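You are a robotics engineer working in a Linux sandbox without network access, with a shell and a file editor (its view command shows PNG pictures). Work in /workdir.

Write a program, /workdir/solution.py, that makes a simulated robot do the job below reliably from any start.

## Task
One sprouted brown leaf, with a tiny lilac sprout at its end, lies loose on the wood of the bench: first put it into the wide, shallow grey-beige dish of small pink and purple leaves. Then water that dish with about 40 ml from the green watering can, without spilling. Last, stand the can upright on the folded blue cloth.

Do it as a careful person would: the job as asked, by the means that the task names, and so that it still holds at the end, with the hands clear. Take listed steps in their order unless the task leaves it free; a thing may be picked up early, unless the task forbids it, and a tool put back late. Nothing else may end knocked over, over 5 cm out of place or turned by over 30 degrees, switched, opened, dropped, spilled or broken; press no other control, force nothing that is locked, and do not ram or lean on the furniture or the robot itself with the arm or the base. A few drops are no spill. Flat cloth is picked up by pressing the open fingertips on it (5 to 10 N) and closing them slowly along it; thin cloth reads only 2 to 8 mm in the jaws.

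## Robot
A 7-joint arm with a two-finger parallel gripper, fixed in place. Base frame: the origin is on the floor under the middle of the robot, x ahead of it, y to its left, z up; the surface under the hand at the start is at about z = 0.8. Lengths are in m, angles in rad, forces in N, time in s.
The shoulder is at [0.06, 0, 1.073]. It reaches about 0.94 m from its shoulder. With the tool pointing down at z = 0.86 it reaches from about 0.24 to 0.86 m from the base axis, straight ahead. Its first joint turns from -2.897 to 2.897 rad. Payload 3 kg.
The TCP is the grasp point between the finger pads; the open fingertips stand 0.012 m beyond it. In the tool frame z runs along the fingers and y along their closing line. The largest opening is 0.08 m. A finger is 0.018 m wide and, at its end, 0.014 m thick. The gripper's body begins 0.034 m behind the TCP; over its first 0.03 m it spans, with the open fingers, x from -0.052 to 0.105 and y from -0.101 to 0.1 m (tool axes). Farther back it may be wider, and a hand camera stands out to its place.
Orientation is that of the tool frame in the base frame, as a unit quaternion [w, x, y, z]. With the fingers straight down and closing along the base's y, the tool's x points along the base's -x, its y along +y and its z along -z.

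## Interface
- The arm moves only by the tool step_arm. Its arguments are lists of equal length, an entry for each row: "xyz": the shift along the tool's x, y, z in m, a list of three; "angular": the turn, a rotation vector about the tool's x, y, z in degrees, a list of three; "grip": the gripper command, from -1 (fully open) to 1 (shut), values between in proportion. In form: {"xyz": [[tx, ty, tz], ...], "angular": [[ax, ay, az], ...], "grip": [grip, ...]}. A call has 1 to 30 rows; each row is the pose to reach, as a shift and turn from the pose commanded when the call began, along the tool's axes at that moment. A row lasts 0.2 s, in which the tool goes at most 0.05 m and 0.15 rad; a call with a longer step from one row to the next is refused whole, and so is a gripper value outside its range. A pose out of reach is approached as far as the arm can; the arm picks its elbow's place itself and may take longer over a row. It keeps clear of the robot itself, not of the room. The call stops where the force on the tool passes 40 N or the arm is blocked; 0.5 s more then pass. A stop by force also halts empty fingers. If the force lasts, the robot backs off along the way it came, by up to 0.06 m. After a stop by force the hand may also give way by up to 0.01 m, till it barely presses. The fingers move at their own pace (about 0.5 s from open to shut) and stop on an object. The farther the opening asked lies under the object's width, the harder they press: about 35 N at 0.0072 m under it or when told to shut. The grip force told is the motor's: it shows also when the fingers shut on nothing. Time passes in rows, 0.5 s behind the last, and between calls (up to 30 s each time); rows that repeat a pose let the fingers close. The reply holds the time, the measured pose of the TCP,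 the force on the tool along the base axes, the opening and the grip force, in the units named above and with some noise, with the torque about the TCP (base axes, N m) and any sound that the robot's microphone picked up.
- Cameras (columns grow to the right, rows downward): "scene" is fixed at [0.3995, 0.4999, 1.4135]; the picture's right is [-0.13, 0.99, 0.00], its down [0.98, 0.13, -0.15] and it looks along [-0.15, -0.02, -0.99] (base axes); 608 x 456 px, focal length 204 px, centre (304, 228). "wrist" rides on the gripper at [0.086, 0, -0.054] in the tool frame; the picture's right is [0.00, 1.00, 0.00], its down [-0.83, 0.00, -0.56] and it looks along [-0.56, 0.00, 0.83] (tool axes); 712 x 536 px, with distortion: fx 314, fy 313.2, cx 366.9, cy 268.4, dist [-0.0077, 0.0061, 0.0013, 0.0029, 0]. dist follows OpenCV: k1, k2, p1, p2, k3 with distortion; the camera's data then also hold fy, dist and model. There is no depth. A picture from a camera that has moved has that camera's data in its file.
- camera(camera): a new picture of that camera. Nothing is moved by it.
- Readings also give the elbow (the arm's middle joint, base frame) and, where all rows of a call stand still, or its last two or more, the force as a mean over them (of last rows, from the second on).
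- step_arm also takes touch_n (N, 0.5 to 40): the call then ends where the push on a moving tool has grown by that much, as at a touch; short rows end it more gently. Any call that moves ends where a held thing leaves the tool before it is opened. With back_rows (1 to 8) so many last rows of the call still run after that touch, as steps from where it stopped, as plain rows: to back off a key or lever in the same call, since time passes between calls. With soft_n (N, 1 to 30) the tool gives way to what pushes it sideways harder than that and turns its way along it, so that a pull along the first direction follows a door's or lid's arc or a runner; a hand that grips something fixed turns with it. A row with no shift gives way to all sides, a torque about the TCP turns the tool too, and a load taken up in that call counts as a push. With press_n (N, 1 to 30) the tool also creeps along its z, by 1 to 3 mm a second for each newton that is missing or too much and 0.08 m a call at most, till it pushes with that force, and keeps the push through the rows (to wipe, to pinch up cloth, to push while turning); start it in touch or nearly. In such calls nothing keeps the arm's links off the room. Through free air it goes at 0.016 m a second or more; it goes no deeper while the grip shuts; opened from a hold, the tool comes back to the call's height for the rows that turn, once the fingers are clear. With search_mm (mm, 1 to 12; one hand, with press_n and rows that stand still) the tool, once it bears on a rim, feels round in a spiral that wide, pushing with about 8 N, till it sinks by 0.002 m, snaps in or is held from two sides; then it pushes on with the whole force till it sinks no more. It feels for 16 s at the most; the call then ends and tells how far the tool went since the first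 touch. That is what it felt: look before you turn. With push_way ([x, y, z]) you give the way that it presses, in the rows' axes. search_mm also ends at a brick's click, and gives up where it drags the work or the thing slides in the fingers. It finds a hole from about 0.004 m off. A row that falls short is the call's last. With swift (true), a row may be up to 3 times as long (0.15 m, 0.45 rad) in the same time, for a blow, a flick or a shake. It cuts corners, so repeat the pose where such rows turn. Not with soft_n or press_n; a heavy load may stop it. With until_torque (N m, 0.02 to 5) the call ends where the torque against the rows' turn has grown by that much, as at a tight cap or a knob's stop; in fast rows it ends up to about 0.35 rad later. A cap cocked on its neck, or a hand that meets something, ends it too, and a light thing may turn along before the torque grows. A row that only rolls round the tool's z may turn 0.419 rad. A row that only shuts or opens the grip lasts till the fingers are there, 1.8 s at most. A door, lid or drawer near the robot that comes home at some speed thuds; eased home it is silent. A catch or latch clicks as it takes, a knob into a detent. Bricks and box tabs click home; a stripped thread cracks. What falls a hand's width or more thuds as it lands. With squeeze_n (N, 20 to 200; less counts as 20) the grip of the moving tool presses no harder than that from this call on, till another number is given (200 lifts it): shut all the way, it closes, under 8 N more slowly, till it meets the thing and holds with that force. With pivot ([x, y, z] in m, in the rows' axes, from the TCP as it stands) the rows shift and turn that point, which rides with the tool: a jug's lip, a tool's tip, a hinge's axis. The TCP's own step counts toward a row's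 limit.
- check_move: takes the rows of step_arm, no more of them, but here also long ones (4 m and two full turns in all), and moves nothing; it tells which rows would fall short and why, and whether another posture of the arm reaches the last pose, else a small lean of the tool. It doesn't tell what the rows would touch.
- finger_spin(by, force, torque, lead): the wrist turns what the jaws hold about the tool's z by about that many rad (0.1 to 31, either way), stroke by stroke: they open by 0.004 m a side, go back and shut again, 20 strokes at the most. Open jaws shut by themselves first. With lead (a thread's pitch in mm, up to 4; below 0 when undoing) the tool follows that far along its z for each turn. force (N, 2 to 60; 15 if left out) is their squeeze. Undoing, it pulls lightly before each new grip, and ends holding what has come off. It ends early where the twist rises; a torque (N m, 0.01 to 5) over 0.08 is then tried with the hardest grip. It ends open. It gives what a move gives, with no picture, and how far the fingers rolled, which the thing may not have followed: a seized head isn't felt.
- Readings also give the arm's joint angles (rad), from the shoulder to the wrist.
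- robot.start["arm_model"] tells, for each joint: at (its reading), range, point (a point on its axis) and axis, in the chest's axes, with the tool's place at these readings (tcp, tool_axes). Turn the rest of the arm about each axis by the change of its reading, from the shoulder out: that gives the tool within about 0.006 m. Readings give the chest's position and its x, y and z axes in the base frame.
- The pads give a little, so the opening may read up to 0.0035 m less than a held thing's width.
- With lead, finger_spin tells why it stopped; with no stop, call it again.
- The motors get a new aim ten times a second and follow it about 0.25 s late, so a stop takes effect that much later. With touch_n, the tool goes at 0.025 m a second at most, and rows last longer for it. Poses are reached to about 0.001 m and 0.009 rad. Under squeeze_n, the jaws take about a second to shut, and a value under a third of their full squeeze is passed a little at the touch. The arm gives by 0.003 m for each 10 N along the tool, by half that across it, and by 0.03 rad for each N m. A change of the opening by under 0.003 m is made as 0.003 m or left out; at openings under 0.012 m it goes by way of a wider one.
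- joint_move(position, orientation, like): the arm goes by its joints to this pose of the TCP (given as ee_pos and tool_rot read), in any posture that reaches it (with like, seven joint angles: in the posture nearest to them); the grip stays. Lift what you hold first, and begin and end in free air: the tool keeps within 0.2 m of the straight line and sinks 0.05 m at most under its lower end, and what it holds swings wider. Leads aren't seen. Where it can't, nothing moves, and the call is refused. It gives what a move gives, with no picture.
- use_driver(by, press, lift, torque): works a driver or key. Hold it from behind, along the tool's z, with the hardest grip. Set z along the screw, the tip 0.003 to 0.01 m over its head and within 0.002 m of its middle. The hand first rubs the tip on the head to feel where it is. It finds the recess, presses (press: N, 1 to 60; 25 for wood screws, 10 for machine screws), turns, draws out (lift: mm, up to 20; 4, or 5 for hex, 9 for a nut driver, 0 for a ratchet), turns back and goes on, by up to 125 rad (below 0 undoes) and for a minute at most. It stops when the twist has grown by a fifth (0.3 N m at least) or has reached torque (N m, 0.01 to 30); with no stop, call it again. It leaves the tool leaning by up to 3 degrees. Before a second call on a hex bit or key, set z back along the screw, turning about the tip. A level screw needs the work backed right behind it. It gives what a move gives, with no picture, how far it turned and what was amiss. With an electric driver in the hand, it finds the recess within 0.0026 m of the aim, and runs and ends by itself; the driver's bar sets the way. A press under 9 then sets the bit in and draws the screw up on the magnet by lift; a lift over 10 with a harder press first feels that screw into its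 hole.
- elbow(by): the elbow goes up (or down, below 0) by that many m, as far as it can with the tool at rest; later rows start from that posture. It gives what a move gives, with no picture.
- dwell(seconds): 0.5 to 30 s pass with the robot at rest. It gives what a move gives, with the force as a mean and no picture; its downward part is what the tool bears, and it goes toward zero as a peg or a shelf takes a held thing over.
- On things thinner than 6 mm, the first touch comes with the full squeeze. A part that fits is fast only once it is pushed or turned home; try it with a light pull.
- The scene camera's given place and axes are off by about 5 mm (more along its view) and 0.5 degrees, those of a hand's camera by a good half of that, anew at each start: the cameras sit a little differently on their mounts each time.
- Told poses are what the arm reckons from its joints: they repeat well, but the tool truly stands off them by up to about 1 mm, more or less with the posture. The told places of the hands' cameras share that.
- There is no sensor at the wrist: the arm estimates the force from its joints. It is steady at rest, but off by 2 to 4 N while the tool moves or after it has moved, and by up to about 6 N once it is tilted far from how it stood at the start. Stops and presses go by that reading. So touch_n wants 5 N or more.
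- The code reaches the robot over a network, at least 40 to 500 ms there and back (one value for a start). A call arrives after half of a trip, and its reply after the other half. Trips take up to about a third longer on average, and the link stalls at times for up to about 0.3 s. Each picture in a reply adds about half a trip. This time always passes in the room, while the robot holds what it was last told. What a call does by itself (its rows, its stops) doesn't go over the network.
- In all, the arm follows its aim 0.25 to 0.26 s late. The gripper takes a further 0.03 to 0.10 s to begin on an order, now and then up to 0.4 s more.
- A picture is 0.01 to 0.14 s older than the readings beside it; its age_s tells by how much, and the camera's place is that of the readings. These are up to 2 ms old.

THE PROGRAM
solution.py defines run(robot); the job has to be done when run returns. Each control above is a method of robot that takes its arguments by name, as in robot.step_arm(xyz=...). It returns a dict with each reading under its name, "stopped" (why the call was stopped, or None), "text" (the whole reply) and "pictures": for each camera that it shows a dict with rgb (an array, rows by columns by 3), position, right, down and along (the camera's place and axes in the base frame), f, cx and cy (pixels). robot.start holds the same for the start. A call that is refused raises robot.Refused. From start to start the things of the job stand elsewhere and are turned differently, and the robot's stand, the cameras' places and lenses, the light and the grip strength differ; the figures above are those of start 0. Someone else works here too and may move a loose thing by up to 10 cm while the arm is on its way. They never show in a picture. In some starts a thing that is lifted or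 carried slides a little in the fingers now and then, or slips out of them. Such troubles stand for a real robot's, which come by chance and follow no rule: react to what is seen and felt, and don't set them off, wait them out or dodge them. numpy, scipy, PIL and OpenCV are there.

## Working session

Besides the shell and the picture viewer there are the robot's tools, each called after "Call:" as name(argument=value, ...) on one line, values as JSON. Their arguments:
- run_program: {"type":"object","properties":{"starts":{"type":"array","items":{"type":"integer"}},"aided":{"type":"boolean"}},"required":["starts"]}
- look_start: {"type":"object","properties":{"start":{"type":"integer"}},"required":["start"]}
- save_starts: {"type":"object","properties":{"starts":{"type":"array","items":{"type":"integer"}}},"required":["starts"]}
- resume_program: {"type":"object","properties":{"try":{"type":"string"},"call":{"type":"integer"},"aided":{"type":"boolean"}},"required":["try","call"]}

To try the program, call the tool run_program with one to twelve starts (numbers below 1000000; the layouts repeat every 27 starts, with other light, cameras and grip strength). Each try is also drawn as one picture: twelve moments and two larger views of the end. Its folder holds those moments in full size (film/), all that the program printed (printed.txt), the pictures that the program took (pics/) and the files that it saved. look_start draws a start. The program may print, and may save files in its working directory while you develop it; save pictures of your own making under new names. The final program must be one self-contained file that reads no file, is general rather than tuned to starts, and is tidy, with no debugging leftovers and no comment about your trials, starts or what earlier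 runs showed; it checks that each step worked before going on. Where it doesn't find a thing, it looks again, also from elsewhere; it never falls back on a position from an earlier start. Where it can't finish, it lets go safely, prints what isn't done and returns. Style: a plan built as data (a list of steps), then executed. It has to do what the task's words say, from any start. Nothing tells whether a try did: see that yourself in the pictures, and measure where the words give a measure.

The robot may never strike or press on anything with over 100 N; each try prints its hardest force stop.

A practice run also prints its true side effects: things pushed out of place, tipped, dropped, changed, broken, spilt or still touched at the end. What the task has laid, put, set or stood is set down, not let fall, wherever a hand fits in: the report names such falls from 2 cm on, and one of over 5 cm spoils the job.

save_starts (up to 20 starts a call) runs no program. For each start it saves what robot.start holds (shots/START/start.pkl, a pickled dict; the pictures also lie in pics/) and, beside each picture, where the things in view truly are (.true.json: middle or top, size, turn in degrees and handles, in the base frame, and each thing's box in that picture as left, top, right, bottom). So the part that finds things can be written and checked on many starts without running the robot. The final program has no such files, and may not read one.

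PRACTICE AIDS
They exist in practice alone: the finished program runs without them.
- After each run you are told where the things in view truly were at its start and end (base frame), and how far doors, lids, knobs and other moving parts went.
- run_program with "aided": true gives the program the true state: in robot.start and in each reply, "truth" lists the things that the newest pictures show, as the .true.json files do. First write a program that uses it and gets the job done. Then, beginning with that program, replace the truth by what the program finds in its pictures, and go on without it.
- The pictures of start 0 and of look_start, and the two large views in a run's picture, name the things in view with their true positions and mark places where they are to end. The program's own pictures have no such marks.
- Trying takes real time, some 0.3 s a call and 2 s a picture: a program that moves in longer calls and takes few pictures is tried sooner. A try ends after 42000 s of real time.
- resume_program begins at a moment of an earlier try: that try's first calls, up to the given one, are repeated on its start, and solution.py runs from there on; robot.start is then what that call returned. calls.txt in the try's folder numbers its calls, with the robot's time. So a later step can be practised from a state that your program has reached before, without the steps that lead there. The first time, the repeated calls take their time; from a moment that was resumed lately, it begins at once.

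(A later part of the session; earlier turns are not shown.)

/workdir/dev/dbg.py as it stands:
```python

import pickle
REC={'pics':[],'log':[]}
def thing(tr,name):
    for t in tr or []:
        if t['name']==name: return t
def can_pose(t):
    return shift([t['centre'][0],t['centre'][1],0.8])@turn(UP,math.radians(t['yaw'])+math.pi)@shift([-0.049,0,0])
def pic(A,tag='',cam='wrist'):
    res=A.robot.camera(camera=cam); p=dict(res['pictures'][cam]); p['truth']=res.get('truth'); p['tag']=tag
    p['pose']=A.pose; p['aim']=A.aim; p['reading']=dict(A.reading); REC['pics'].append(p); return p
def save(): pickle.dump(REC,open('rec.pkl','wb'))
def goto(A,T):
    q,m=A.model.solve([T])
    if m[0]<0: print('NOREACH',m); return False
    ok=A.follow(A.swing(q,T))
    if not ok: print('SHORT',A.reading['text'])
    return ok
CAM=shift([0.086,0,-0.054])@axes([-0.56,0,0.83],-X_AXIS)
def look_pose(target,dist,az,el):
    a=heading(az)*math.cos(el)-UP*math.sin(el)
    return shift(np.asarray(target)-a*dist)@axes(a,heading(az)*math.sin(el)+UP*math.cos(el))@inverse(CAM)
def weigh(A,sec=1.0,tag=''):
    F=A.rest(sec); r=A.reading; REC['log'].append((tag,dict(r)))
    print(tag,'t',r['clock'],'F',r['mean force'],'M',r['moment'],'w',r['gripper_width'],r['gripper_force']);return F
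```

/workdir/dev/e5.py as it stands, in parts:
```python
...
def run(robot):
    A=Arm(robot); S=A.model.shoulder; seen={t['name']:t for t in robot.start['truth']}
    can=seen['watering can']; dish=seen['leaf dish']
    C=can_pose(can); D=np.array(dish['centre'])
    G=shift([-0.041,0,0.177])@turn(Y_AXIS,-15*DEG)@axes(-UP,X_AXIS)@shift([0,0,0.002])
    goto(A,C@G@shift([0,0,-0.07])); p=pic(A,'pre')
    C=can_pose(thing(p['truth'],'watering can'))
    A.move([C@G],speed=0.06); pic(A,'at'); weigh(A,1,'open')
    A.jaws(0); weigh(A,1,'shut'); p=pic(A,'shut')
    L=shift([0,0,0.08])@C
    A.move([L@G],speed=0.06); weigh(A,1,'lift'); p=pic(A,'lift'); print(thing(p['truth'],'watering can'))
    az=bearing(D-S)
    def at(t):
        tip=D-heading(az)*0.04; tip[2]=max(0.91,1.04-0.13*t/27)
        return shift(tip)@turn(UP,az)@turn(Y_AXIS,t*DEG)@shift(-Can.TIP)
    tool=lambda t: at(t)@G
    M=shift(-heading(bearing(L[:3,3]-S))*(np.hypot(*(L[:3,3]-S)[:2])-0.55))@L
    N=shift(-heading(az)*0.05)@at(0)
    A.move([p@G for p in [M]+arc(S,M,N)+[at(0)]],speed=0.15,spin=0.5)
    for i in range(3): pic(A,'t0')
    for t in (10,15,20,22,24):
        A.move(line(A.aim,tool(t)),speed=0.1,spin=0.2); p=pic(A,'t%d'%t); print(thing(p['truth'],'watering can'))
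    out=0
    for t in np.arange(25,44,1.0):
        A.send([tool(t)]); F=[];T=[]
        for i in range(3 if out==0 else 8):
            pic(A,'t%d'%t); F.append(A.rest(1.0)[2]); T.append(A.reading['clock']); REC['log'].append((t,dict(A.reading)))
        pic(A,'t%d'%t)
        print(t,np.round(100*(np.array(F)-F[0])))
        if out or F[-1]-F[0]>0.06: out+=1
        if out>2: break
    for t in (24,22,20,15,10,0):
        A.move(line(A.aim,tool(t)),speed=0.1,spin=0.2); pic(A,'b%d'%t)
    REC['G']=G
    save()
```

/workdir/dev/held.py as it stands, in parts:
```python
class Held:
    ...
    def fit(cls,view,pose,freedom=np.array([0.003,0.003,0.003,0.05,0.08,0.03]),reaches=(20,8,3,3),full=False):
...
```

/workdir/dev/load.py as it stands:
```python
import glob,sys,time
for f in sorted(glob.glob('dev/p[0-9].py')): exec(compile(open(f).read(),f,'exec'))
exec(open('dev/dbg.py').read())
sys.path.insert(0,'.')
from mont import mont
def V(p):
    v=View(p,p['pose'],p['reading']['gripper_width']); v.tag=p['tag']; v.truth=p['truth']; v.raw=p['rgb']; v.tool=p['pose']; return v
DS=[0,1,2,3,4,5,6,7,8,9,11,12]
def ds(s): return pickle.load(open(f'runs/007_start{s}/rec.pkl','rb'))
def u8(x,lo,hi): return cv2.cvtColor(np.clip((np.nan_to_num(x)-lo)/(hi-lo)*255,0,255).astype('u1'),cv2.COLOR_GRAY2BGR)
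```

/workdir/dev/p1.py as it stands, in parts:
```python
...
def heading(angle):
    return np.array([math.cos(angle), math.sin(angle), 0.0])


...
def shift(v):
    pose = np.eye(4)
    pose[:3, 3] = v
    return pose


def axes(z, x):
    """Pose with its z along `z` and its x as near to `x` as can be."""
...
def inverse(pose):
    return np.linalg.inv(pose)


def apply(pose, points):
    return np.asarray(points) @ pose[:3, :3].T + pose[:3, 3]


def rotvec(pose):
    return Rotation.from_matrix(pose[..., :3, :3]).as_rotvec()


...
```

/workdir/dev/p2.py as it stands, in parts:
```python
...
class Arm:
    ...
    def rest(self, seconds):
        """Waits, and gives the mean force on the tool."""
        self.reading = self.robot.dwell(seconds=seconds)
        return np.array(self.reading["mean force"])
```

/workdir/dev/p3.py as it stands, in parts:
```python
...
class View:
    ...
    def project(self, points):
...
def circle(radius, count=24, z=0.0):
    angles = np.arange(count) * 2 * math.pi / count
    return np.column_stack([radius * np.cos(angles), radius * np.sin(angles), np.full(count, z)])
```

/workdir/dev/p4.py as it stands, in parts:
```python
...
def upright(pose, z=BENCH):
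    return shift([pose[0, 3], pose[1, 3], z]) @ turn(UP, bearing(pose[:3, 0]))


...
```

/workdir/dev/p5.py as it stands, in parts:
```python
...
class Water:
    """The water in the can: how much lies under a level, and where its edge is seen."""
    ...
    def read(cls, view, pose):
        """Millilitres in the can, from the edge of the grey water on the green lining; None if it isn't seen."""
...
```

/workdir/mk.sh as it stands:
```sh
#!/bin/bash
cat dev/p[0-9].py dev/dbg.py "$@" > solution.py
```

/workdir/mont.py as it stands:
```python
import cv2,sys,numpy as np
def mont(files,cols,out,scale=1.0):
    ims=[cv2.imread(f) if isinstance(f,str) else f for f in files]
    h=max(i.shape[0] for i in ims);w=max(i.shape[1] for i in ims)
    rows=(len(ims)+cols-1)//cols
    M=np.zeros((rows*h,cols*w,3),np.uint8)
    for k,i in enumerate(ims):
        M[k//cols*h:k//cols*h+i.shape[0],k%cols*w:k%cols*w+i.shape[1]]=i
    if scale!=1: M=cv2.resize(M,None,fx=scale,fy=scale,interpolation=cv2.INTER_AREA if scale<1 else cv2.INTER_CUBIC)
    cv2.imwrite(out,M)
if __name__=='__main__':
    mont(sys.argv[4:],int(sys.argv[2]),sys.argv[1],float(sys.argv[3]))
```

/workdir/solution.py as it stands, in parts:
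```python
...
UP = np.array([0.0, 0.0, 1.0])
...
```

```bash
cd /workdir && cat > /tmp/a.py <<'E'
exec(open('dev/load.py').read()); exec(open('dev/held.py').read())
np.set_printoptions(precision=2,suppress=True,linewidth=200)
ims=[]
for s,t in ((3,'shut'),(10,'shut'),(23,'shut'),(23,'t35')):
    d=pickle.load(open(f'runs/008_start{s}/rec.pkl','rb'))
    p={p['tag']:p for p in d['pics']}[t]; v=V(p); P=p['pose']@inverse(d['G'])
    P,pts,kind,m,goal,n=Held.fit(v,P,full=True); print(np.degrees(rotvec(inverse(upright(P))@P)),P[:3,3])
    K=5
    im=cv2.resize(np.clip(255*(p['rgb'][...,::-1]/170)**0.8,0,255).astype('u1'),None,fx=K,fy=K,interpolation=cv2.INTER_CUBIC)
    for q,g in zip(v.project(apply(P,pts)),goal):
        cv2.circle(im,tuple(((q+0.5)*K).astype(int)),2,(0,0,255),-1); cv2.circle(im,tuple(((g+0.5)*K).astype(int)),2,(255,0,0),-1)
    ims+= [im[70*K:330*K,280*K:460*K]]
mont(ims,4,'v/a.png',0.55)
E
python /tmp/a.py
```

```text
[-0.79  0.33  0.  ] [0.45 0.62 0.79]
[ 0.8  -2.9   0.02] [0.54 0.51 0.81]
[ 0.04 -3.    0.  ] [0.54 0.49 0.8 ]
[-0.22 32.87  0.07] [0.19 0.55 0.89]
```

View /workdir/v/a.png

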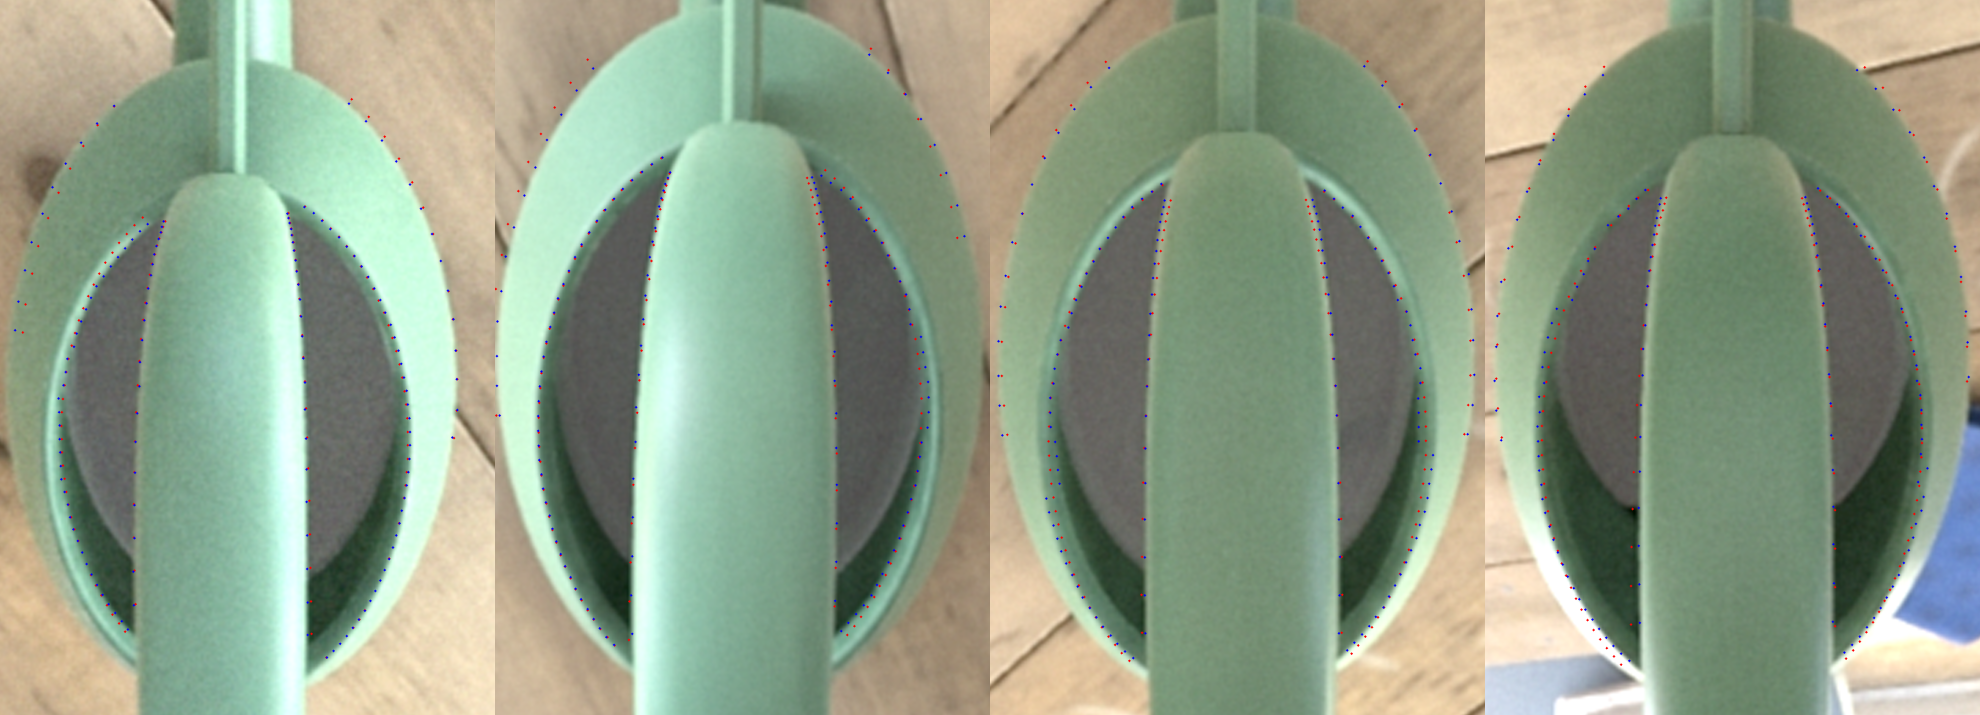

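```bash
cd /workdir && python - <<'E'
s=open('dev/e5.py').read()
s=s.replace("; print(thing(p['truth'],'watering can'))","").replace("weigh(A,1,'open')","0").replace("weigh(A,1,'shut'); ","").replace("weigh(A,1,'lift'); ","")
s=s.replace("for t in (10,15,20,22,24):","for t in (10,20,24,26,28):").replace("np.arange(25,44,1.0)","np.arange(29,44,1.0)").replace("(24,22,20,15,10,0)","(30,28,24,0)")
s=s.replace("        print(t,np.round(100*(np.array(F)-F[0])))\n","").replace("p=pic(A,'t%d'%t)\n    out","A.rest(0.5); p=pic(A,'t%d'%t)\n    out").replace("spin=0.2); pic(A,'b%d'%t)","spin=0.2); A.rest(0.5); pic(A,'b%d'%t)")
s=s.replace("for i in range(3): pic(A,'t0')","A.rest(1); pic(A,'t0')").replace("3 if out==0 else 8","3 if out==0 else 6")
s=s.replace("    can=seen[","    A0=A.aim; goto(A,shift(S*[1,1,0]+heading(0.7 if 'leaf dish' in seen and seen['leaf dish']['centre'][1]>0.6 else -0.2)*0.4+UP*1.2)@axes(-UP,-heading(0.4)))\n    for c in ('scene','wrist'): seen.update({t['name']:t for t in pic(A,'s',c)['truth']})\n    can=seen[")
open('dev/e5.py','w').write(s)
E
./mk.sh dev/e5.py
```

```text
(no output)
```

Call:
run_program(starts=[5,6,11,13,16,17,18,19,25,26], aided=true)

```text
start 5: the program ran to its end; ended at 141 s after 142 calls; force stops 0; side effects: watering can is still touched; picture: runs/009_start5/film.png
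truly, at the start (base frame, m): sprouted brown leaf middle [0.349, 0.538, 0.809], turned 132.0 degrees; leaf dish middle [0.294, 0.825, 0.819], turned 0.0 degrees; watering can middle [0.722, 0.544, 0.894], turned -159.0 degrees; folded cleaning cloth middle [0.381, 0.343, 0.81], turned -157.0 degrees
truly, at the end (base frame, m): sprouted brown leaf middle [0.349, 0.538, 0.809], turned 132.0 degrees; leaf dish middle [0.294, 0.825, 0.819], turned 0.0 degrees; watering can middle [0.245, 0.651, 0.972], turned -106.0 degrees; folded cleaning cloth middle [0.381, 0.343, 0.81], turned -157.0 degrees; sprouted pink leaf middle [0.246, 0.754, 0.824], turned 0.0 degrees; callused leaf middle [0.047, 0.596, 0.81], turned 0.0 degrees; bare green leaf middle [0.315, 0.738, 0.821], turned 0.0 degrees; sprouted shrivelled leaf middle [0.277, 0.758, 0.823], turned 0.0 degrees; callused leaf middle [0.039, 0.567, 0.809], turned 0.0 degrees; callused leaf middle [0.034, 0.624, 0.808], turned 0.0 degrees; bare green leaf middle [0.227, 0.794, 0.821], turned 0.0 degrees; wide clay saucer middle [0.01, 0.595, 0.811], turned 0.0 degrees; sprouted purple leaf middle [0.318, 0.776, 0.823], turned 0.0 degrees; sprouted pink leaf middle [0.264, 0.798, 0.824], turned 0.0 degrees; bare long green leaf middle [0.048, 0.785, 0.873], turned 0.0 degrees; sprouted long green leaf middle [0.024, 0.772, 0.874], turned 0.0 degrees

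start 6: the program ran to its end; ended at 147 s after 111 calls; force stops 0; side effects: watering can is still touched; picture: runs/009_start6/film.png
truly, at the start (base frame, m): sprouted brown leaf middle [0.242, 0.544, 0.809], turned 75.0 degrees; leaf dish middle [0.244, 0.825, 0.819], turned 0.0 degrees; watering can middle [0.606, 0.521, 0.894], turned -63.0 degrees; folded cleaning cloth middle [0.233, 0.342, 0.81], turned -33.0 degrees
truly, at the end (base frame, m): leaf dish middle [0.244, 0.825, 0.819], turned 0.0 degrees; watering can middle [0.204, 0.644, 0.968], turned -103.0 degrees; folded cleaning cloth middle [0.233, 0.342, 0.81], turned -33.0 degrees; sprouted pink leaf middle [0.196, 0.754, 0.824], turned 0.0 degrees; bare green leaf middle [0.265, 0.738, 0.821], turned 0.0 degrees; sprouted shrivelled leaf middle [0.227, 0.758, 0.823], turned 0.0 degrees; callused leaf middle [-0.003, 0.596, 0.81], turned 0.0 degrees; callused leaf middle [-0.011, 0.567, 0.809], turned 0.0 degrees; callused leaf middle [-0.016, 0.624, 0.808], turned 0.0 degrees; sprouted purple leaf middle [0.268, 0.776, 0.823], turned 0.0 degrees; bare green leaf middle [0.177, 0.794, 0.821], turned 0.0 degrees; sprouted pink leaf middle [0.214, 0.798, 0.824], turned 0.0 degrees; wide clay saucer middle [-0.04, 0.595, 0.811], turned 0.0 degrees; bare long green leaf middle [-0.002, 0.785, 0.873], turned 0.0 degrees; bare green leaf middle [0.171, 0.819, 0.821], turned 0.0 degrees; sprouted long green leaf middle [-0.026, 0.772, 0.874], turned 0.0 degrees

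start 11: the program ran to its end; ended at 117 s after 111 calls; force stops 0; side effects: watering can is still touched; picture: runs/009_start11/film.png
truly, at the start (base frame, m): sprouted brown leaf middle [0.471, 0.193, 0.809], turned -118.0 degrees; leaf dish middle [0.775, 0.206, 0.819], turned -90.0 degrees; watering can middle [0.575, -0.204, 0.894], turned -86.0 degrees; folded cleaning cloth middle [0.304, 0.36, 0.81], turned 78.0 degrees; jade cutting middle [0.746, -0.15, 0.897], turned -90.0 degrees; clay pot with the jade middle [0.746, -0.15, 0.847], turned -90.0 degrees; tub of potting mix middle [0.53, -0.56, 0.831], turned -90.0 degrees
truly, at the end (base frame, m): sprouted brown leaf middle [0.471, 0.193, 0.809], turned -118.0 degrees; leaf dish middle [0.775, 0.206, 0.819], turned -90.0 degrees; watering can middle [0.604, 0.157, 0.973], turned -164.0 degrees; folded cleaning cloth middle [0.304, 0.36, 0.81], turned 78.0 degrees; bare shrivelled leaf middle [0.715, 0.136, 0.82], turned -88.0 degrees; sprouted shrivelled leaf middle [0.708, 0.223, 0.823], turned -90.0 degrees; sprouted purple leaf middle [0.726, 0.182, 0.823], turned -90.0 degrees; sprouted pink leaf middle [0.704, 0.254, 0.824], turned -90.0 degrees; sprouted purple leaf middle [0.752, 0.153, 0.823], turned -90.0 degrees; sprouted pink leaf middle [0.766, 0.127, 0.823], turned -90.0 degrees; sprouted pink leaf middle [0.766, 0.191, 0.824], turned -90.0 degrees; sprouted pink leaf middle [0.748, 0.236, 0.824], turned -90.0 degrees; fresh purple leaf middle [0.836, 0.039, 0.955], turned -90.0 degrees; fresh purple leaf middle [0.819, -0.007, 0.948], turned -90.0 degrees; bare green leaf middle [0.744, 0.273, 0.821], turned -90.0 degrees; sprouted pink leaf middle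 [0.79, 0.101, 0.824], turned -94.0 degrees

start 13: the program ran to its end; ended at 111 s after 85 calls; force stops 0; side effects: watering can is still touched; picture: runs/009_start13/film.png
truly, at the start (base frame, m): sprouted brown leaf middle [0.327, 0.516, 0.809], turned -143.0 degrees; leaf dish middle [0.294, 0.825, 0.819], turned 0.0 degrees; watering can middle [0.674, 0.529, 0.894], turned 180.0 degrees; folded cleaning cloth middle [0.168, 0.327, 0.81], turned -128.0 degrees; callused leaf middle [-0.011, 0.566, 0.809], turned 0.0 degrees; callused leaf middle [-0.03, 0.596, 0.81], turned 0.0 degrees; callused leaf middle [0.039, 0.567, 0.809], turned 0.0 degrees; wide clay saucer middle [0.01, 0.595, 0.811], turned 0.0 degrees; callused leaf middle [0.047, 0.596, 0.81], turned 0.0 degrees; callused leaf middle [0.034, 0.624, 0.808], turned 0.0 degrees; leaf brush middle [-0.21, 0.57, 0.805], turned 20.0 degrees; bare long green leaf middle [-0.02, 0.759, 0.873], turned 0.0 degrees; sprouted long green leaf middle [-0.038, 0.768, 0.875], turned 0.0 degrees; sprouted yellowed leaf middle [0.001, 0.768, 0.874], turned 0.0 degrees; sprouted shrivelled leaf middle [-0.058, 0.776, 0.873], turned 1.0 degrees; sprouted long green leaf middle [0.024, 0.772, 0.874], turned 0.0 degrees
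truly, at the end (base frame, m): sprouted brown leaf middle [0.327, 0.516, 0.809], turned -143.0 degrees; leaf dish middle [0.294, 0.825, 0.819], turned 0.0 degrees; watering can middle [0.241, 0.639, 0.955], turned -106.0 degrees; folded cleaning cloth middle [0.168, 0.327, 0.81], turned -128.0 degrees; sprouted pink leaf middle [0.246, 0.754, 0.824], turned 0.0 degrees; callused leaf middle [0.047, 0.596, 0.81], turned 0.0 degrees; sprouted shrivelled leaf middle [0.277, 0.758, 0.823], turned 0.0 degrees; bare green leaf middle [0.315, 0.738, 0.821], turned 0.0 degrees; callused leaf middle [0.039, 0.567, 0.809], turned 0.0 degrees; callused leaf middle [0.034, 0.624, 0.808], turned 0.0 degrees; wide clay saucer middle [0.01, 0.595, 0.811], turned 0.0 degrees; sprouted purple leaf middle [0.318, 0.776, 0.823], turned 0.0 degrees; sprouted pink leaf middle [0.264, 0.798, 0.824], turned 0.0 degrees; bare long green leaf middle [0.048, 0.785, 0.873], turned 0.0 degrees; sprouted long green leaf middle [0.024, 0.772, 0.874], turned 0.0 degrees; callused leaf middle [-0.011, 0.566, 0.809], turned 0.0 degrees

start 16: the program crashed; ended at 15 s after 10 calls; force stops 0; side effects: watering can was let fall 4 cm into its place; picture: runs/009_start16/film.png
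truly, at the start (base frame, m): sprouted brown leaf middle [0.26, 0.539, 0.809], turned -109.0 degrees; leaf dish middle [0.244, 0.825, 0.819], turned 0.0 degrees; watering can middle [0.581, 0.558, 0.894], turned 141.0 degrees; folded cleaning cloth middle [0.109, 0.339, 0.81], turned -144.0 degrees; callused leaf middle [-0.011, 0.567, 0.809], turned 0.0 degrees; callused leaf middle [-0.003, 0.596, 0.81], turned 0.0 degrees; callused leaf middle [-0.061, 0.566, 0.809], turned 0.0 degrees; wide clay saucer middle [-0.04, 0.595, 0.811], turned 0.0 degrees; callused leaf middle [-0.016, 0.624, 0.808], turned 0.0 degrees
truly, at the end (base frame, m): sprouted brown leaf middle [0.26, 0.539, 0.809], turned -109.0 degrees; leaf dish middle [0.244, 0.825, 0.819], turned 0.0 degrees; watering can middle [0.567, 0.555, 0.894], turned 138.0 degrees; folded cleaning cloth middle [0.109, 0.339, 0.81], turned -144.0 degrees; fresh purple leaf middle [0.457, 0.869, 0.948], turned 0.0 degrees; jade cutting middle [0.6, 0.796, 0.897], turned 0.0 degrees; clay pot with the jade middle [0.6, 0.796, 0.847], turned 0.0 degrees; fresh purple leaf middle [0.485, 0.893, 0.944], turned 0.0 degrees; fresh purple leaf middle [0.41, 0.886, 0.955], turned 0.0 degrees; purple succulent middle [0.439, 0.913, 0.918], turned 0.0 degrees; sprouted pink leaf middle [0.349, 0.84, 0.824], turned -3.0 degrees; sprouted pink leaf middle [0.322, 0.816, 0.823], turned 0.0 degrees; sprouted purple leaf middle [0.297, 0.802, 0.823], turned 0.0 degrees; mint planter middle [0.441, 0.913, 0.87], turned 0.0 degrees; sprouted purple leaf middle [0.268, 0.776, 0.823], turned 0.0 degrees; green pup middle [0.586, 0.944, 0.886], turned 0.0 degrees
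Traceback (most recent call last):
  File "solution.py", line 641, in run
    A.move([L@G],speed=0.06); p=pic(A,'lift')
    ~~~~~~^^^^^^^^^^^^^^^^^^
  File "solution.py", line 229, in move
    raise Trouble(f"the arm stopped short ({self.reading['stopped'] or 'out of reach'})")
<run_path>.Trouble: the arm stopped short (stopped in row 8: the held thing left the tool; the commanded pose is now the measured one)

start 17: the program ran to its end; ended at 84 s after 78 calls; force stops 0; side effects: watering can is still touched; picture: runs/009_start17/film.png
truly, at the start (base frame, m): sprouted brown leaf middle [0.301, 0.507, 0.809], turned 2.0 degrees; leaf dish middle [0.244, 0.825, 0.819], turned 0.0 degrees; watering can middle [0.635, 0.599, 0.894], turned -148.0 degrees; folded cleaning cloth middle [0.432, 0.351, 0.81], turned -115.0 degrees; callused leaf middle [-0.061, 0.566, 0.809], turned 0.0 degrees; callused leaf middle [-0.011, 0.567, 0.809], turned 0.0 degrees; callused leaf middle [-0.08, 0.596, 0.81], turned 0.0 degrees; wide clay saucer middle [-0.04, 0.595, 0.811], turned 0.0 degrees; callused leaf middle [-0.003, 0.596, 0.81], turned 0.0 degrees; callused leaf middle [-0.016, 0.624, 0.808], turned 0.0 degrees; bare long green leaf middle [-0.07, 0.759, 0.873], turned 0.0 degrees; sprouted yellowed leaf middle [-0.049, 0.768, 0.874], turned 0.0 degrees; sprouted long green leaf middle [-0.088, 0.768, 0.875], turned 0.0 degrees; sprouted long green leaf middle [-0.026, 0.772, 0.874], turned 0.0 degrees; leaf brush middle [-0.26, 0.57, 0.805], turned 20.0 degrees; sprouted shrivelled leaf middle [-0.108, 0.776, 0.873], turned 1.0 degrees
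truly, at the end (base frame, m): sprouted brown leaf middle [0.301, 0.507, 0.809], turned 2.0 degrees; leaf dish middle [0.244, 0.825, 0.819], turned 0.0 degrees; watering can middle [0.201, 0.635, 0.953], turned -103.0 degrees; folded cleaning cloth middle [0.432, 0.351, 0.81], turned -115.0 degrees; sprouted pink leaf middle [0.206, 0.728, 0.822], turned 34.0 degrees; sprouted shrivelled leaf middle [0.199, 0.753, 0.823], turned 123.0 degrees; bare green leaf middle [0.265, 0.738, 0.821], turned 0.0 degrees; callused leaf middle [-0.003, 0.596, 0.81], turned 0.0 degrees; callused leaf middle [-0.011, 0.567, 0.809], turned 0.0 degrees; callused leaf middle [-0.016, 0.624, 0.808], turned 0.0 degrees; wide clay saucer middle [-0.04, 0.595, 0.811], turned 0.0 degrees; bare long green leaf middle [-0.002, 0.785, 0.873], turned 0.0 degrees; sprouted long green leaf middle [-0.026, 0.772, 0.874], turned 0.0 degrees; callused leaf middle [-0.061, 0.566, 0.809], turned 0.0 degrees; sprouted yellowed leaf middle [-0.049, 0.768, 0.874], turned 0.0 degrees; callused leaf middle [-0.08, 0.596, 0.81], turned 0.0 degrees

start 18: the program ran to its end; ended at 87 s after 79 calls; force stops 0; side effects: watering can is still touched; picture: runs/009_start18/film.png
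truly, at the start (base frame, m): sprouted brown leaf middle [0.311, 0.505, 0.809], turned 110.0 degrees; leaf dish middle [0.294, 0.825, 0.819], turned 0.0 degrees; watering can middle [0.571, 0.53, 0.894], turned -64.0 degrees; folded cleaning cloth middle [0.327, 0.324, 0.81], turned 145.0 degrees
truly, at the end (base frame, m): sprouted brown leaf middle [0.311, 0.505, 0.809], turned 110.0 degrees; leaf dish middle [0.294, 0.825, 0.819], turned 0.0 degrees; watering can middle [0.243, 0.644, 0.962], turned -106.0 degrees; folded cleaning cloth middle [0.327, 0.324, 0.81], turned 145.0 degrees; sprouted pink leaf middle [0.246, 0.754, 0.824], turned 0.0 degrees; callused leaf middle [0.047, 0.596, 0.81], turned 0.0 degrees; bare green leaf middle [0.315, 0.738, 0.821], turned 0.0 degrees; sprouted shrivelled leaf middle [0.277, 0.758, 0.823], turned 0.0 degrees; callused leaf middle [0.039, 0.567, 0.809], turned 0.0 degrees; callused leaf middle [0.034, 0.624, 0.808], turned 0.0 degrees; wide clay saucer middle [0.01, 0.595, 0.811], turned 0.0 degrees; bare long green leaf middle [0.048, 0.785, 0.873], turned 0.0 degrees; sprouted long green leaf middle [0.024, 0.772, 0.874], turned 0.0 degrees; callused leaf middle [-0.011, 0.566, 0.809], turned 0.0 degrees; sprouted yellowed leaf middle [0.001, 0.768, 0.874], turned 0.0 degrees; callused leaf middle [-0.03, 0.596, 0.81], turned 0.0 degrees

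start 19: the program ran to its end; ended at 92 s after 86 calls; force stops 0; side effects: watering can is still touched; picture: runs/009_start19/film.png
truly, at the start (base frame, m): leaf dish middle [0.244, 0.825, 0.819], turned 0.0 degrees; watering can middle [0.605, 0.61, 0.894], turned 175.0 degrees; folded cleaning cloth middle [0.358, 0.333, 0.81], turned 153.0 degrees
truly, at the end (base frame, m): sprouted brown leaf middle [0.289, 0.553, 0.809], turned 40.0 degrees; leaf dish middle [0.244, 0.825, 0.819], turned 0.0 degrees; watering can middle [0.206, 0.65, 0.972], turned -102.0 degrees; folded cleaning cloth middle [0.358, 0.333, 0.81], turned 153.0 degrees; sprouted pink leaf middle [0.196, 0.754, 0.824], turned 0.0 degrees; bare green leaf middle [0.265, 0.738, 0.821], turned 0.0 degrees; sprouted shrivelled leaf middle [0.227, 0.758, 0.823], turned 0.0 degrees; callused leaf middle [-0.003, 0.596, 0.81], turned 0.0 degrees; callused leaf middle [-0.011, 0.567, 0.809], turned 0.0 degrees; callused leaf middle [-0.016, 0.624, 0.808], turned 0.0 degrees; wide clay saucer middle [-0.04, 0.595, 0.811], turned 0.0 degrees; bare long green leaf middle [-0.002, 0.785, 0.873], turned 0.0 degrees; sprouted long green leaf middle [-0.026, 0.772, 0.874], turned 0.0 degrees; callused leaf middle [-0.061, 0.566, 0.809], turned 0.0 degrees; sprouted yellowed leaf middle [-0.049, 0.768, 0.874], turned 0.0 degrees; callused leaf middle [-0.08, 0.596, 0.81], turned 0.0 degrees

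start 25: the program ran to its end; ended at 137 s after 134 calls; force stops 0; side effects: watering can is still touched; picture: runs/009_start25/film.png
truly, at the start (base frame, m): sprouted brown leaf middle [0.229, 0.503, 0.809], turned 76.0 degrees; leaf dish middle [0.194, 0.825, 0.819], turned 0.0 degrees; watering can middle [0.666, 0.495, 0.894], turned 155.0 degrees; folded cleaning cloth middle [0.284, 0.32, 0.81], turned -174.0 degrees; callused leaf middle [-0.061, 0.567, 0.809], turned 0.0 degrees; callused leaf middle [-0.111, 0.566, 0.809], turned 0.0 degrees; callused leaf middle [-0.053, 0.596, 0.81], turned 0.0 degrees; wide clay saucer middle [-0.09, 0.595, 0.811], turned 0.0 degrees; callused leaf middle [-0.13, 0.596, 0.81], turned 0.0 degrees; callused leaf middle [-0.066, 0.624, 0.808], turned 0.0 degrees; bare long green leaf middle [-0.12, 0.759, 0.873], turned 0.0 degrees; sprouted yellowed leaf middle [-0.099, 0.768, 0.874], turned 0.0 degrees; sprouted long green leaf middle [-0.076, 0.772, 0.874], turned 0.0 degrees; sprouted long green leaf middle [-0.138, 0.768, 0.875], turned 0.0 degrees; bare long green leaf middle [-0.052, 0.785, 0.873], turned 0.0 degrees; sprouted shrivelled leaf middle [-0.158, 0.776, 0.873], turned 1.0 degrees
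truly, at the end (base frame, m): sprouted brown leaf middle [0.229, 0.503, 0.809], turned 76.0 degrees; leaf dish middle [0.194, 0.825, 0.819], turned 0.0 degrees; watering can middle [0.165, 0.65, 0.973], turned -99.0 degrees; folded cleaning cloth middle [0.284, 0.32, 0.81], turned -174.0 degrees; bare green leaf middle [0.215, 0.738, 0.821], turned 0.0 degrees; sprouted pink leaf middle [0.146, 0.754, 0.824], turned 0.0 degrees; sprouted shrivelled leaf middle [0.177, 0.758, 0.823], turned 0.0 degrees; callused leaf middle [-0.053, 0.596, 0.81], turned 0.0 degrees; callused leaf middle [-0.061, 0.567, 0.809], turned 0.0 degrees; callused leaf middle [-0.066, 0.624, 0.808], turned 0.0 degrees; wide clay saucer middle [-0.09, 0.595, 0.811], turned 0.0 degrees; sprouted long green leaf middle [-0.076, 0.772, 0.874], turned 0.0 degrees; callused leaf middle [-0.111, 0.566, 0.809], turned 0.0 degrees; callused leaf middle [-0.13, 0.596, 0.81], turned 0.0 degrees; teal bowl middle [-0.115, 0.833, 0.854], turned 0.0 degrees

start 26: the program ran to its end; ended at 178 s after 149 calls; force stops 0; side effects: watering can is still touched; picture: runs/009_start26/film.png
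truly, at the start (base frame, m): sprouted brown leaf middle [0.245, 0.535, 0.809], turned -24.0 degrees; leaf dish middle [0.194, 0.825, 0.819], turned 0.0 degrees; watering can middle [0.475, 0.568, 0.894], turned -178.0 degrees; folded cleaning cloth middle [0.111, 0.314, 0.81], turned 174.0 degrees; callused leaf middle [-0.111, 0.566, 0.809], turned 0.0 degrees; callused leaf middle [-0.061, 0.567, 0.809], turned 0.0 degrees; callused leaf middle [-0.13, 0.596, 0.81], turned 0.0 degrees; wide clay saucer middle [-0.09, 0.595, 0.811], turned 0.0 degrees; callused leaf middle [-0.053, 0.596, 0.81], turned 0.0 degrees; callused leaf middle [-0.066, 0.624, 0.808], turned 0.0 degrees; bare long green leaf middle [-0.12, 0.759, 0.873], turned 0.0 degrees; leaf brush middle [-0.31, 0.57, 0.805], turned 20.0 degrees; sprouted yellowed leaf middle [-0.099, 0.768, 0.874], turned 0.0 degrees; sprouted long green leaf middle [-0.138, 0.768, 0.875], turned 0.0 degrees; sprouted long green leaf middle [-0.076, 0.772, 0.874], turned 0.0 degrees; sprouted shrivelled leaf middle [-0.158, 0.776, 0.873], turned 1.0 degrees
truly, at the end (base frame, m): sprouted brown leaf middle [0.245, 0.535, 0.809], turned -24.0 degrees; leaf dish middle [0.194, 0.825, 0.819], turned 0.0 degrees; watering can middle [0.166, 0.649, 0.971], turned -99.0 degrees; folded cleaning cloth middle [0.111, 0.314, 0.81], turned 174.0 degrees; bare green leaf middle [0.215, 0.738, 0.821], turned 0.0 degrees; sprouted pink leaf middle [0.146, 0.754, 0.824], turned 0.0 degrees; sprouted shrivelled leaf middle [0.177, 0.758, 0.823], turned 0.0 degrees; callused leaf middle [-0.053, 0.596, 0.81], turned 0.0 degrees; sprouted purple leaf middle [0.218, 0.776, 0.823], turned 0.0 degrees; callused leaf middle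 [-0.061, 0.567, 0.809], turned 0.0 degrees; bare green leaf middle [0.127, 0.794, 0.821], turned 0.0 degrees; sprouted pink leaf middle [0.164, 0.798, 0.824], turned 0.0 degrees; callused leaf middle [-0.066, 0.624, 0.808], turned 0.0 degrees; sprouted purple leaf middle [0.247, 0.802, 0.823], turned 0.0 degrees; wide clay saucer middle [-0.09, 0.595, 0.811], turned 0.0 degrees; bare green leaf middle [0.121, 0.819, 0.821], turned 0.0 degrees
```

```bash
cd /workdir
cat > /tmp/a.py <<'E'
exec(open('dev/load.py').read())
np.set_printoptions(precision=1,suppress=True,linewidth=220)
for f in sorted(glob.glob('runs/00[89]_start*/rec.pkl')):
    d=pickle.load(open(f,'rb')); G=d['G']; o=[];last=None
    for p in d['pics']:
        if p['tag'] in('s','pre','at') or p['tag']==last: continue
        last=p['tag']; t=thing(p['truth'],'watering can'); N=p['pose']@inverse(G)
        c=apply(inverse(N),t['centre']);h=apply(inverse(N),t['handles'][0]); v=h-c
        pitch=math.degrees(math.atan2(v[0],v[2])-math.atan2(-0.062,0.085))
        if p['tag'] in('shut','lift','t0','t10','t20','t28','t31','t34','t37','b24','b0'): o.append('%s:%.0f(%.0f,%.0f)'%(p['tag'],pitch,1000*(h[0]+0.013),1000*(h[2]-0.179)))
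    r=p['reading']; print(f[5:16],r['gripper_force'],r['gripper_width'],'lastt',[q['tag'] for q in d['pics'] if q['tag'][0]=='t'][-1],' '.join(o))
E
python /tmp/a.py; cat runs/009_start16/calls.txt | cut -c1-150 | tail -4
```

```text
008_start10 23.1 0.016 lastt t35 shut:-1(-1,-1) lift:0(-1,-1) t0:3(-0,-2) t10:3(-0,-2) t20:3(0,-2) t28:3(-0,-2) t31:2(-2,-1) t34:2(-2,-2) b24:1(-3,-2) b0:1(-4,-2)
008_start23 38.8 0.016 lastt t37 shut:-0(-0,0) lift:-0(-1,0) t0:0(0,1) t10:0(-0,1) t20:-0(-1,0) t28:0(-0,0) t31:0(-1,0) t34:-0(-0,0) t37:-0(-1,0) b24:-1(-1,0) b0:-1(-2,0)
008_start3/ 33.3 0.0158 lastt t39 shut:-0(-1,0) lift:-0(0,0) t0:-0(-1,0) t10:0(-1,0) t20:-0(-1,0) t28:0(-0,1) t31:0(0,1) t34:-0(-1,0) t37:0(-0,1) b24:0(-0,0) b0:0(-0,1)
009_start11 34.4 0.0161 lastt t35 shut:-0(-1,-0) lift:-0(-1,-0) t0:0(-1,0) t10:-0(-1,-0) t20:-0(-1,0) t28:-0(-1,0) t31:0(-1,0) t34:0(-1,-0) b24:-0(-2,-0) b0:-1(-1,-0)
009_start13 35.2 0.0159 lastt t32 shut:-1(-0,-0) lift:-0(-0,-0) t0:7(1,-5) t10:7(1,-6) t20:8(1,-5) t28:7(1,-5) t31:6(-2,-5) b24:6(-3,-6) b0:10(-0,-9)
009_start17 19.9 0.0158 lastt t31 shut:-0(-0,0) lift:1(0,-0) t0:14(1,-9) t10:14(1,-8) t20:13(1,-9) t28:12(2,-8) t31:12(2,-8) b24:12(1,-8) b0:12(2,-8)
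009_start18 36.2 0.016 lastt t31 shut:-0(-1,0) lift:0(-0,0) t0:8(2,-4) t10:8(1,-4) t20:7(1,-4) t28:7(1,-4) t31:7(1,-5) b24:6(-1,-4) b0:6(-1,-4)
009_start19 42.3 0.016 lastt t32 shut:-0(-2,-1) lift:0(-1,-0) t0:0(-2,-0) t10:-0(-1,-1) t20:0(-1,-1) t28:0(-1,-0) t31:-0(-2,-1) b24:0(-1,-0) b0:0(-1,-0)
009_start25 32.7 0.0158 lastt t38 shut:-0(-1,0) lift:0(-1,1) t0:0(-0,1) t10:-0(0,1) t20:0(0,1) t28:-0(-0,1) t31:-0(-0,1) t34:-0(0,0) t37:-0(-0,1) b24:-0(0,0) b0:-0(-0,1)
009_start26 23.4 0.016 lastt t40 shut:-0(-1,0) lift:10(-1,-4) t0:10(-0,-4) t10:10(1,-4) t20:10(-0,-5) t28:5(0,-3) t31:2(-0,-2) t34:-2(-0,-0) t37:-3(-0,-1) b24:-4(-1,0) b0:-0(-0,-1)
009_start5/ 26.3 0.016 lastt t39 shut:-0(-1,-0) lift:0(-1,1) t0:1(-0,0) t10:0(-0,-0) t20:0(-0,0) t28:0(-1,-0) t31:1(-1,-0) t34:-0(-2,-1) t37:-0(-3,-0) b24:-1(-4,-1) b0:-1(-4,-1)
009_start6/ 25.2 0.016 lastt t35 shut:-0(-1,0) lift:0(-1,0) t0:3(-1,-1) t10:4(-1,-1) t20:3(-0,-1) t28:4(-0,-1) t31:3(-1,-1) t34:2(-3,-2) b24:2(-4,-2) b0:2(-5,-2)
7 11.0 s camera
8 12.7 s step_arm
9 12.7 s camera
10 15.0 s step_arm
```

```bash
cd /workdir && cat > /tmp/a.py <<'E'
exec(open('dev/load.py').read())
ims=[]
for s,ts in ((13,('t0','t26','b24')),(17,('t0','t20','b24')),(19,('t0','t28','t32')),(26,('t0','t28','t37'))):
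    d=pickle.load(open(f'runs/009_start{s}/rec.pkl','rb'))
    P={p['tag']:p for p in d['pics']}
    for t in ts:
        im=P[t]['rgb'][60:440,260:470,::-1].astype(float)
        ims.append(np.clip(255*(im/170)**0.8,0,255).astype('u1'))
mont(ims,6,'v/a.png',1.3)
E
python /tmp/a.py
```

```text
(no output)
```

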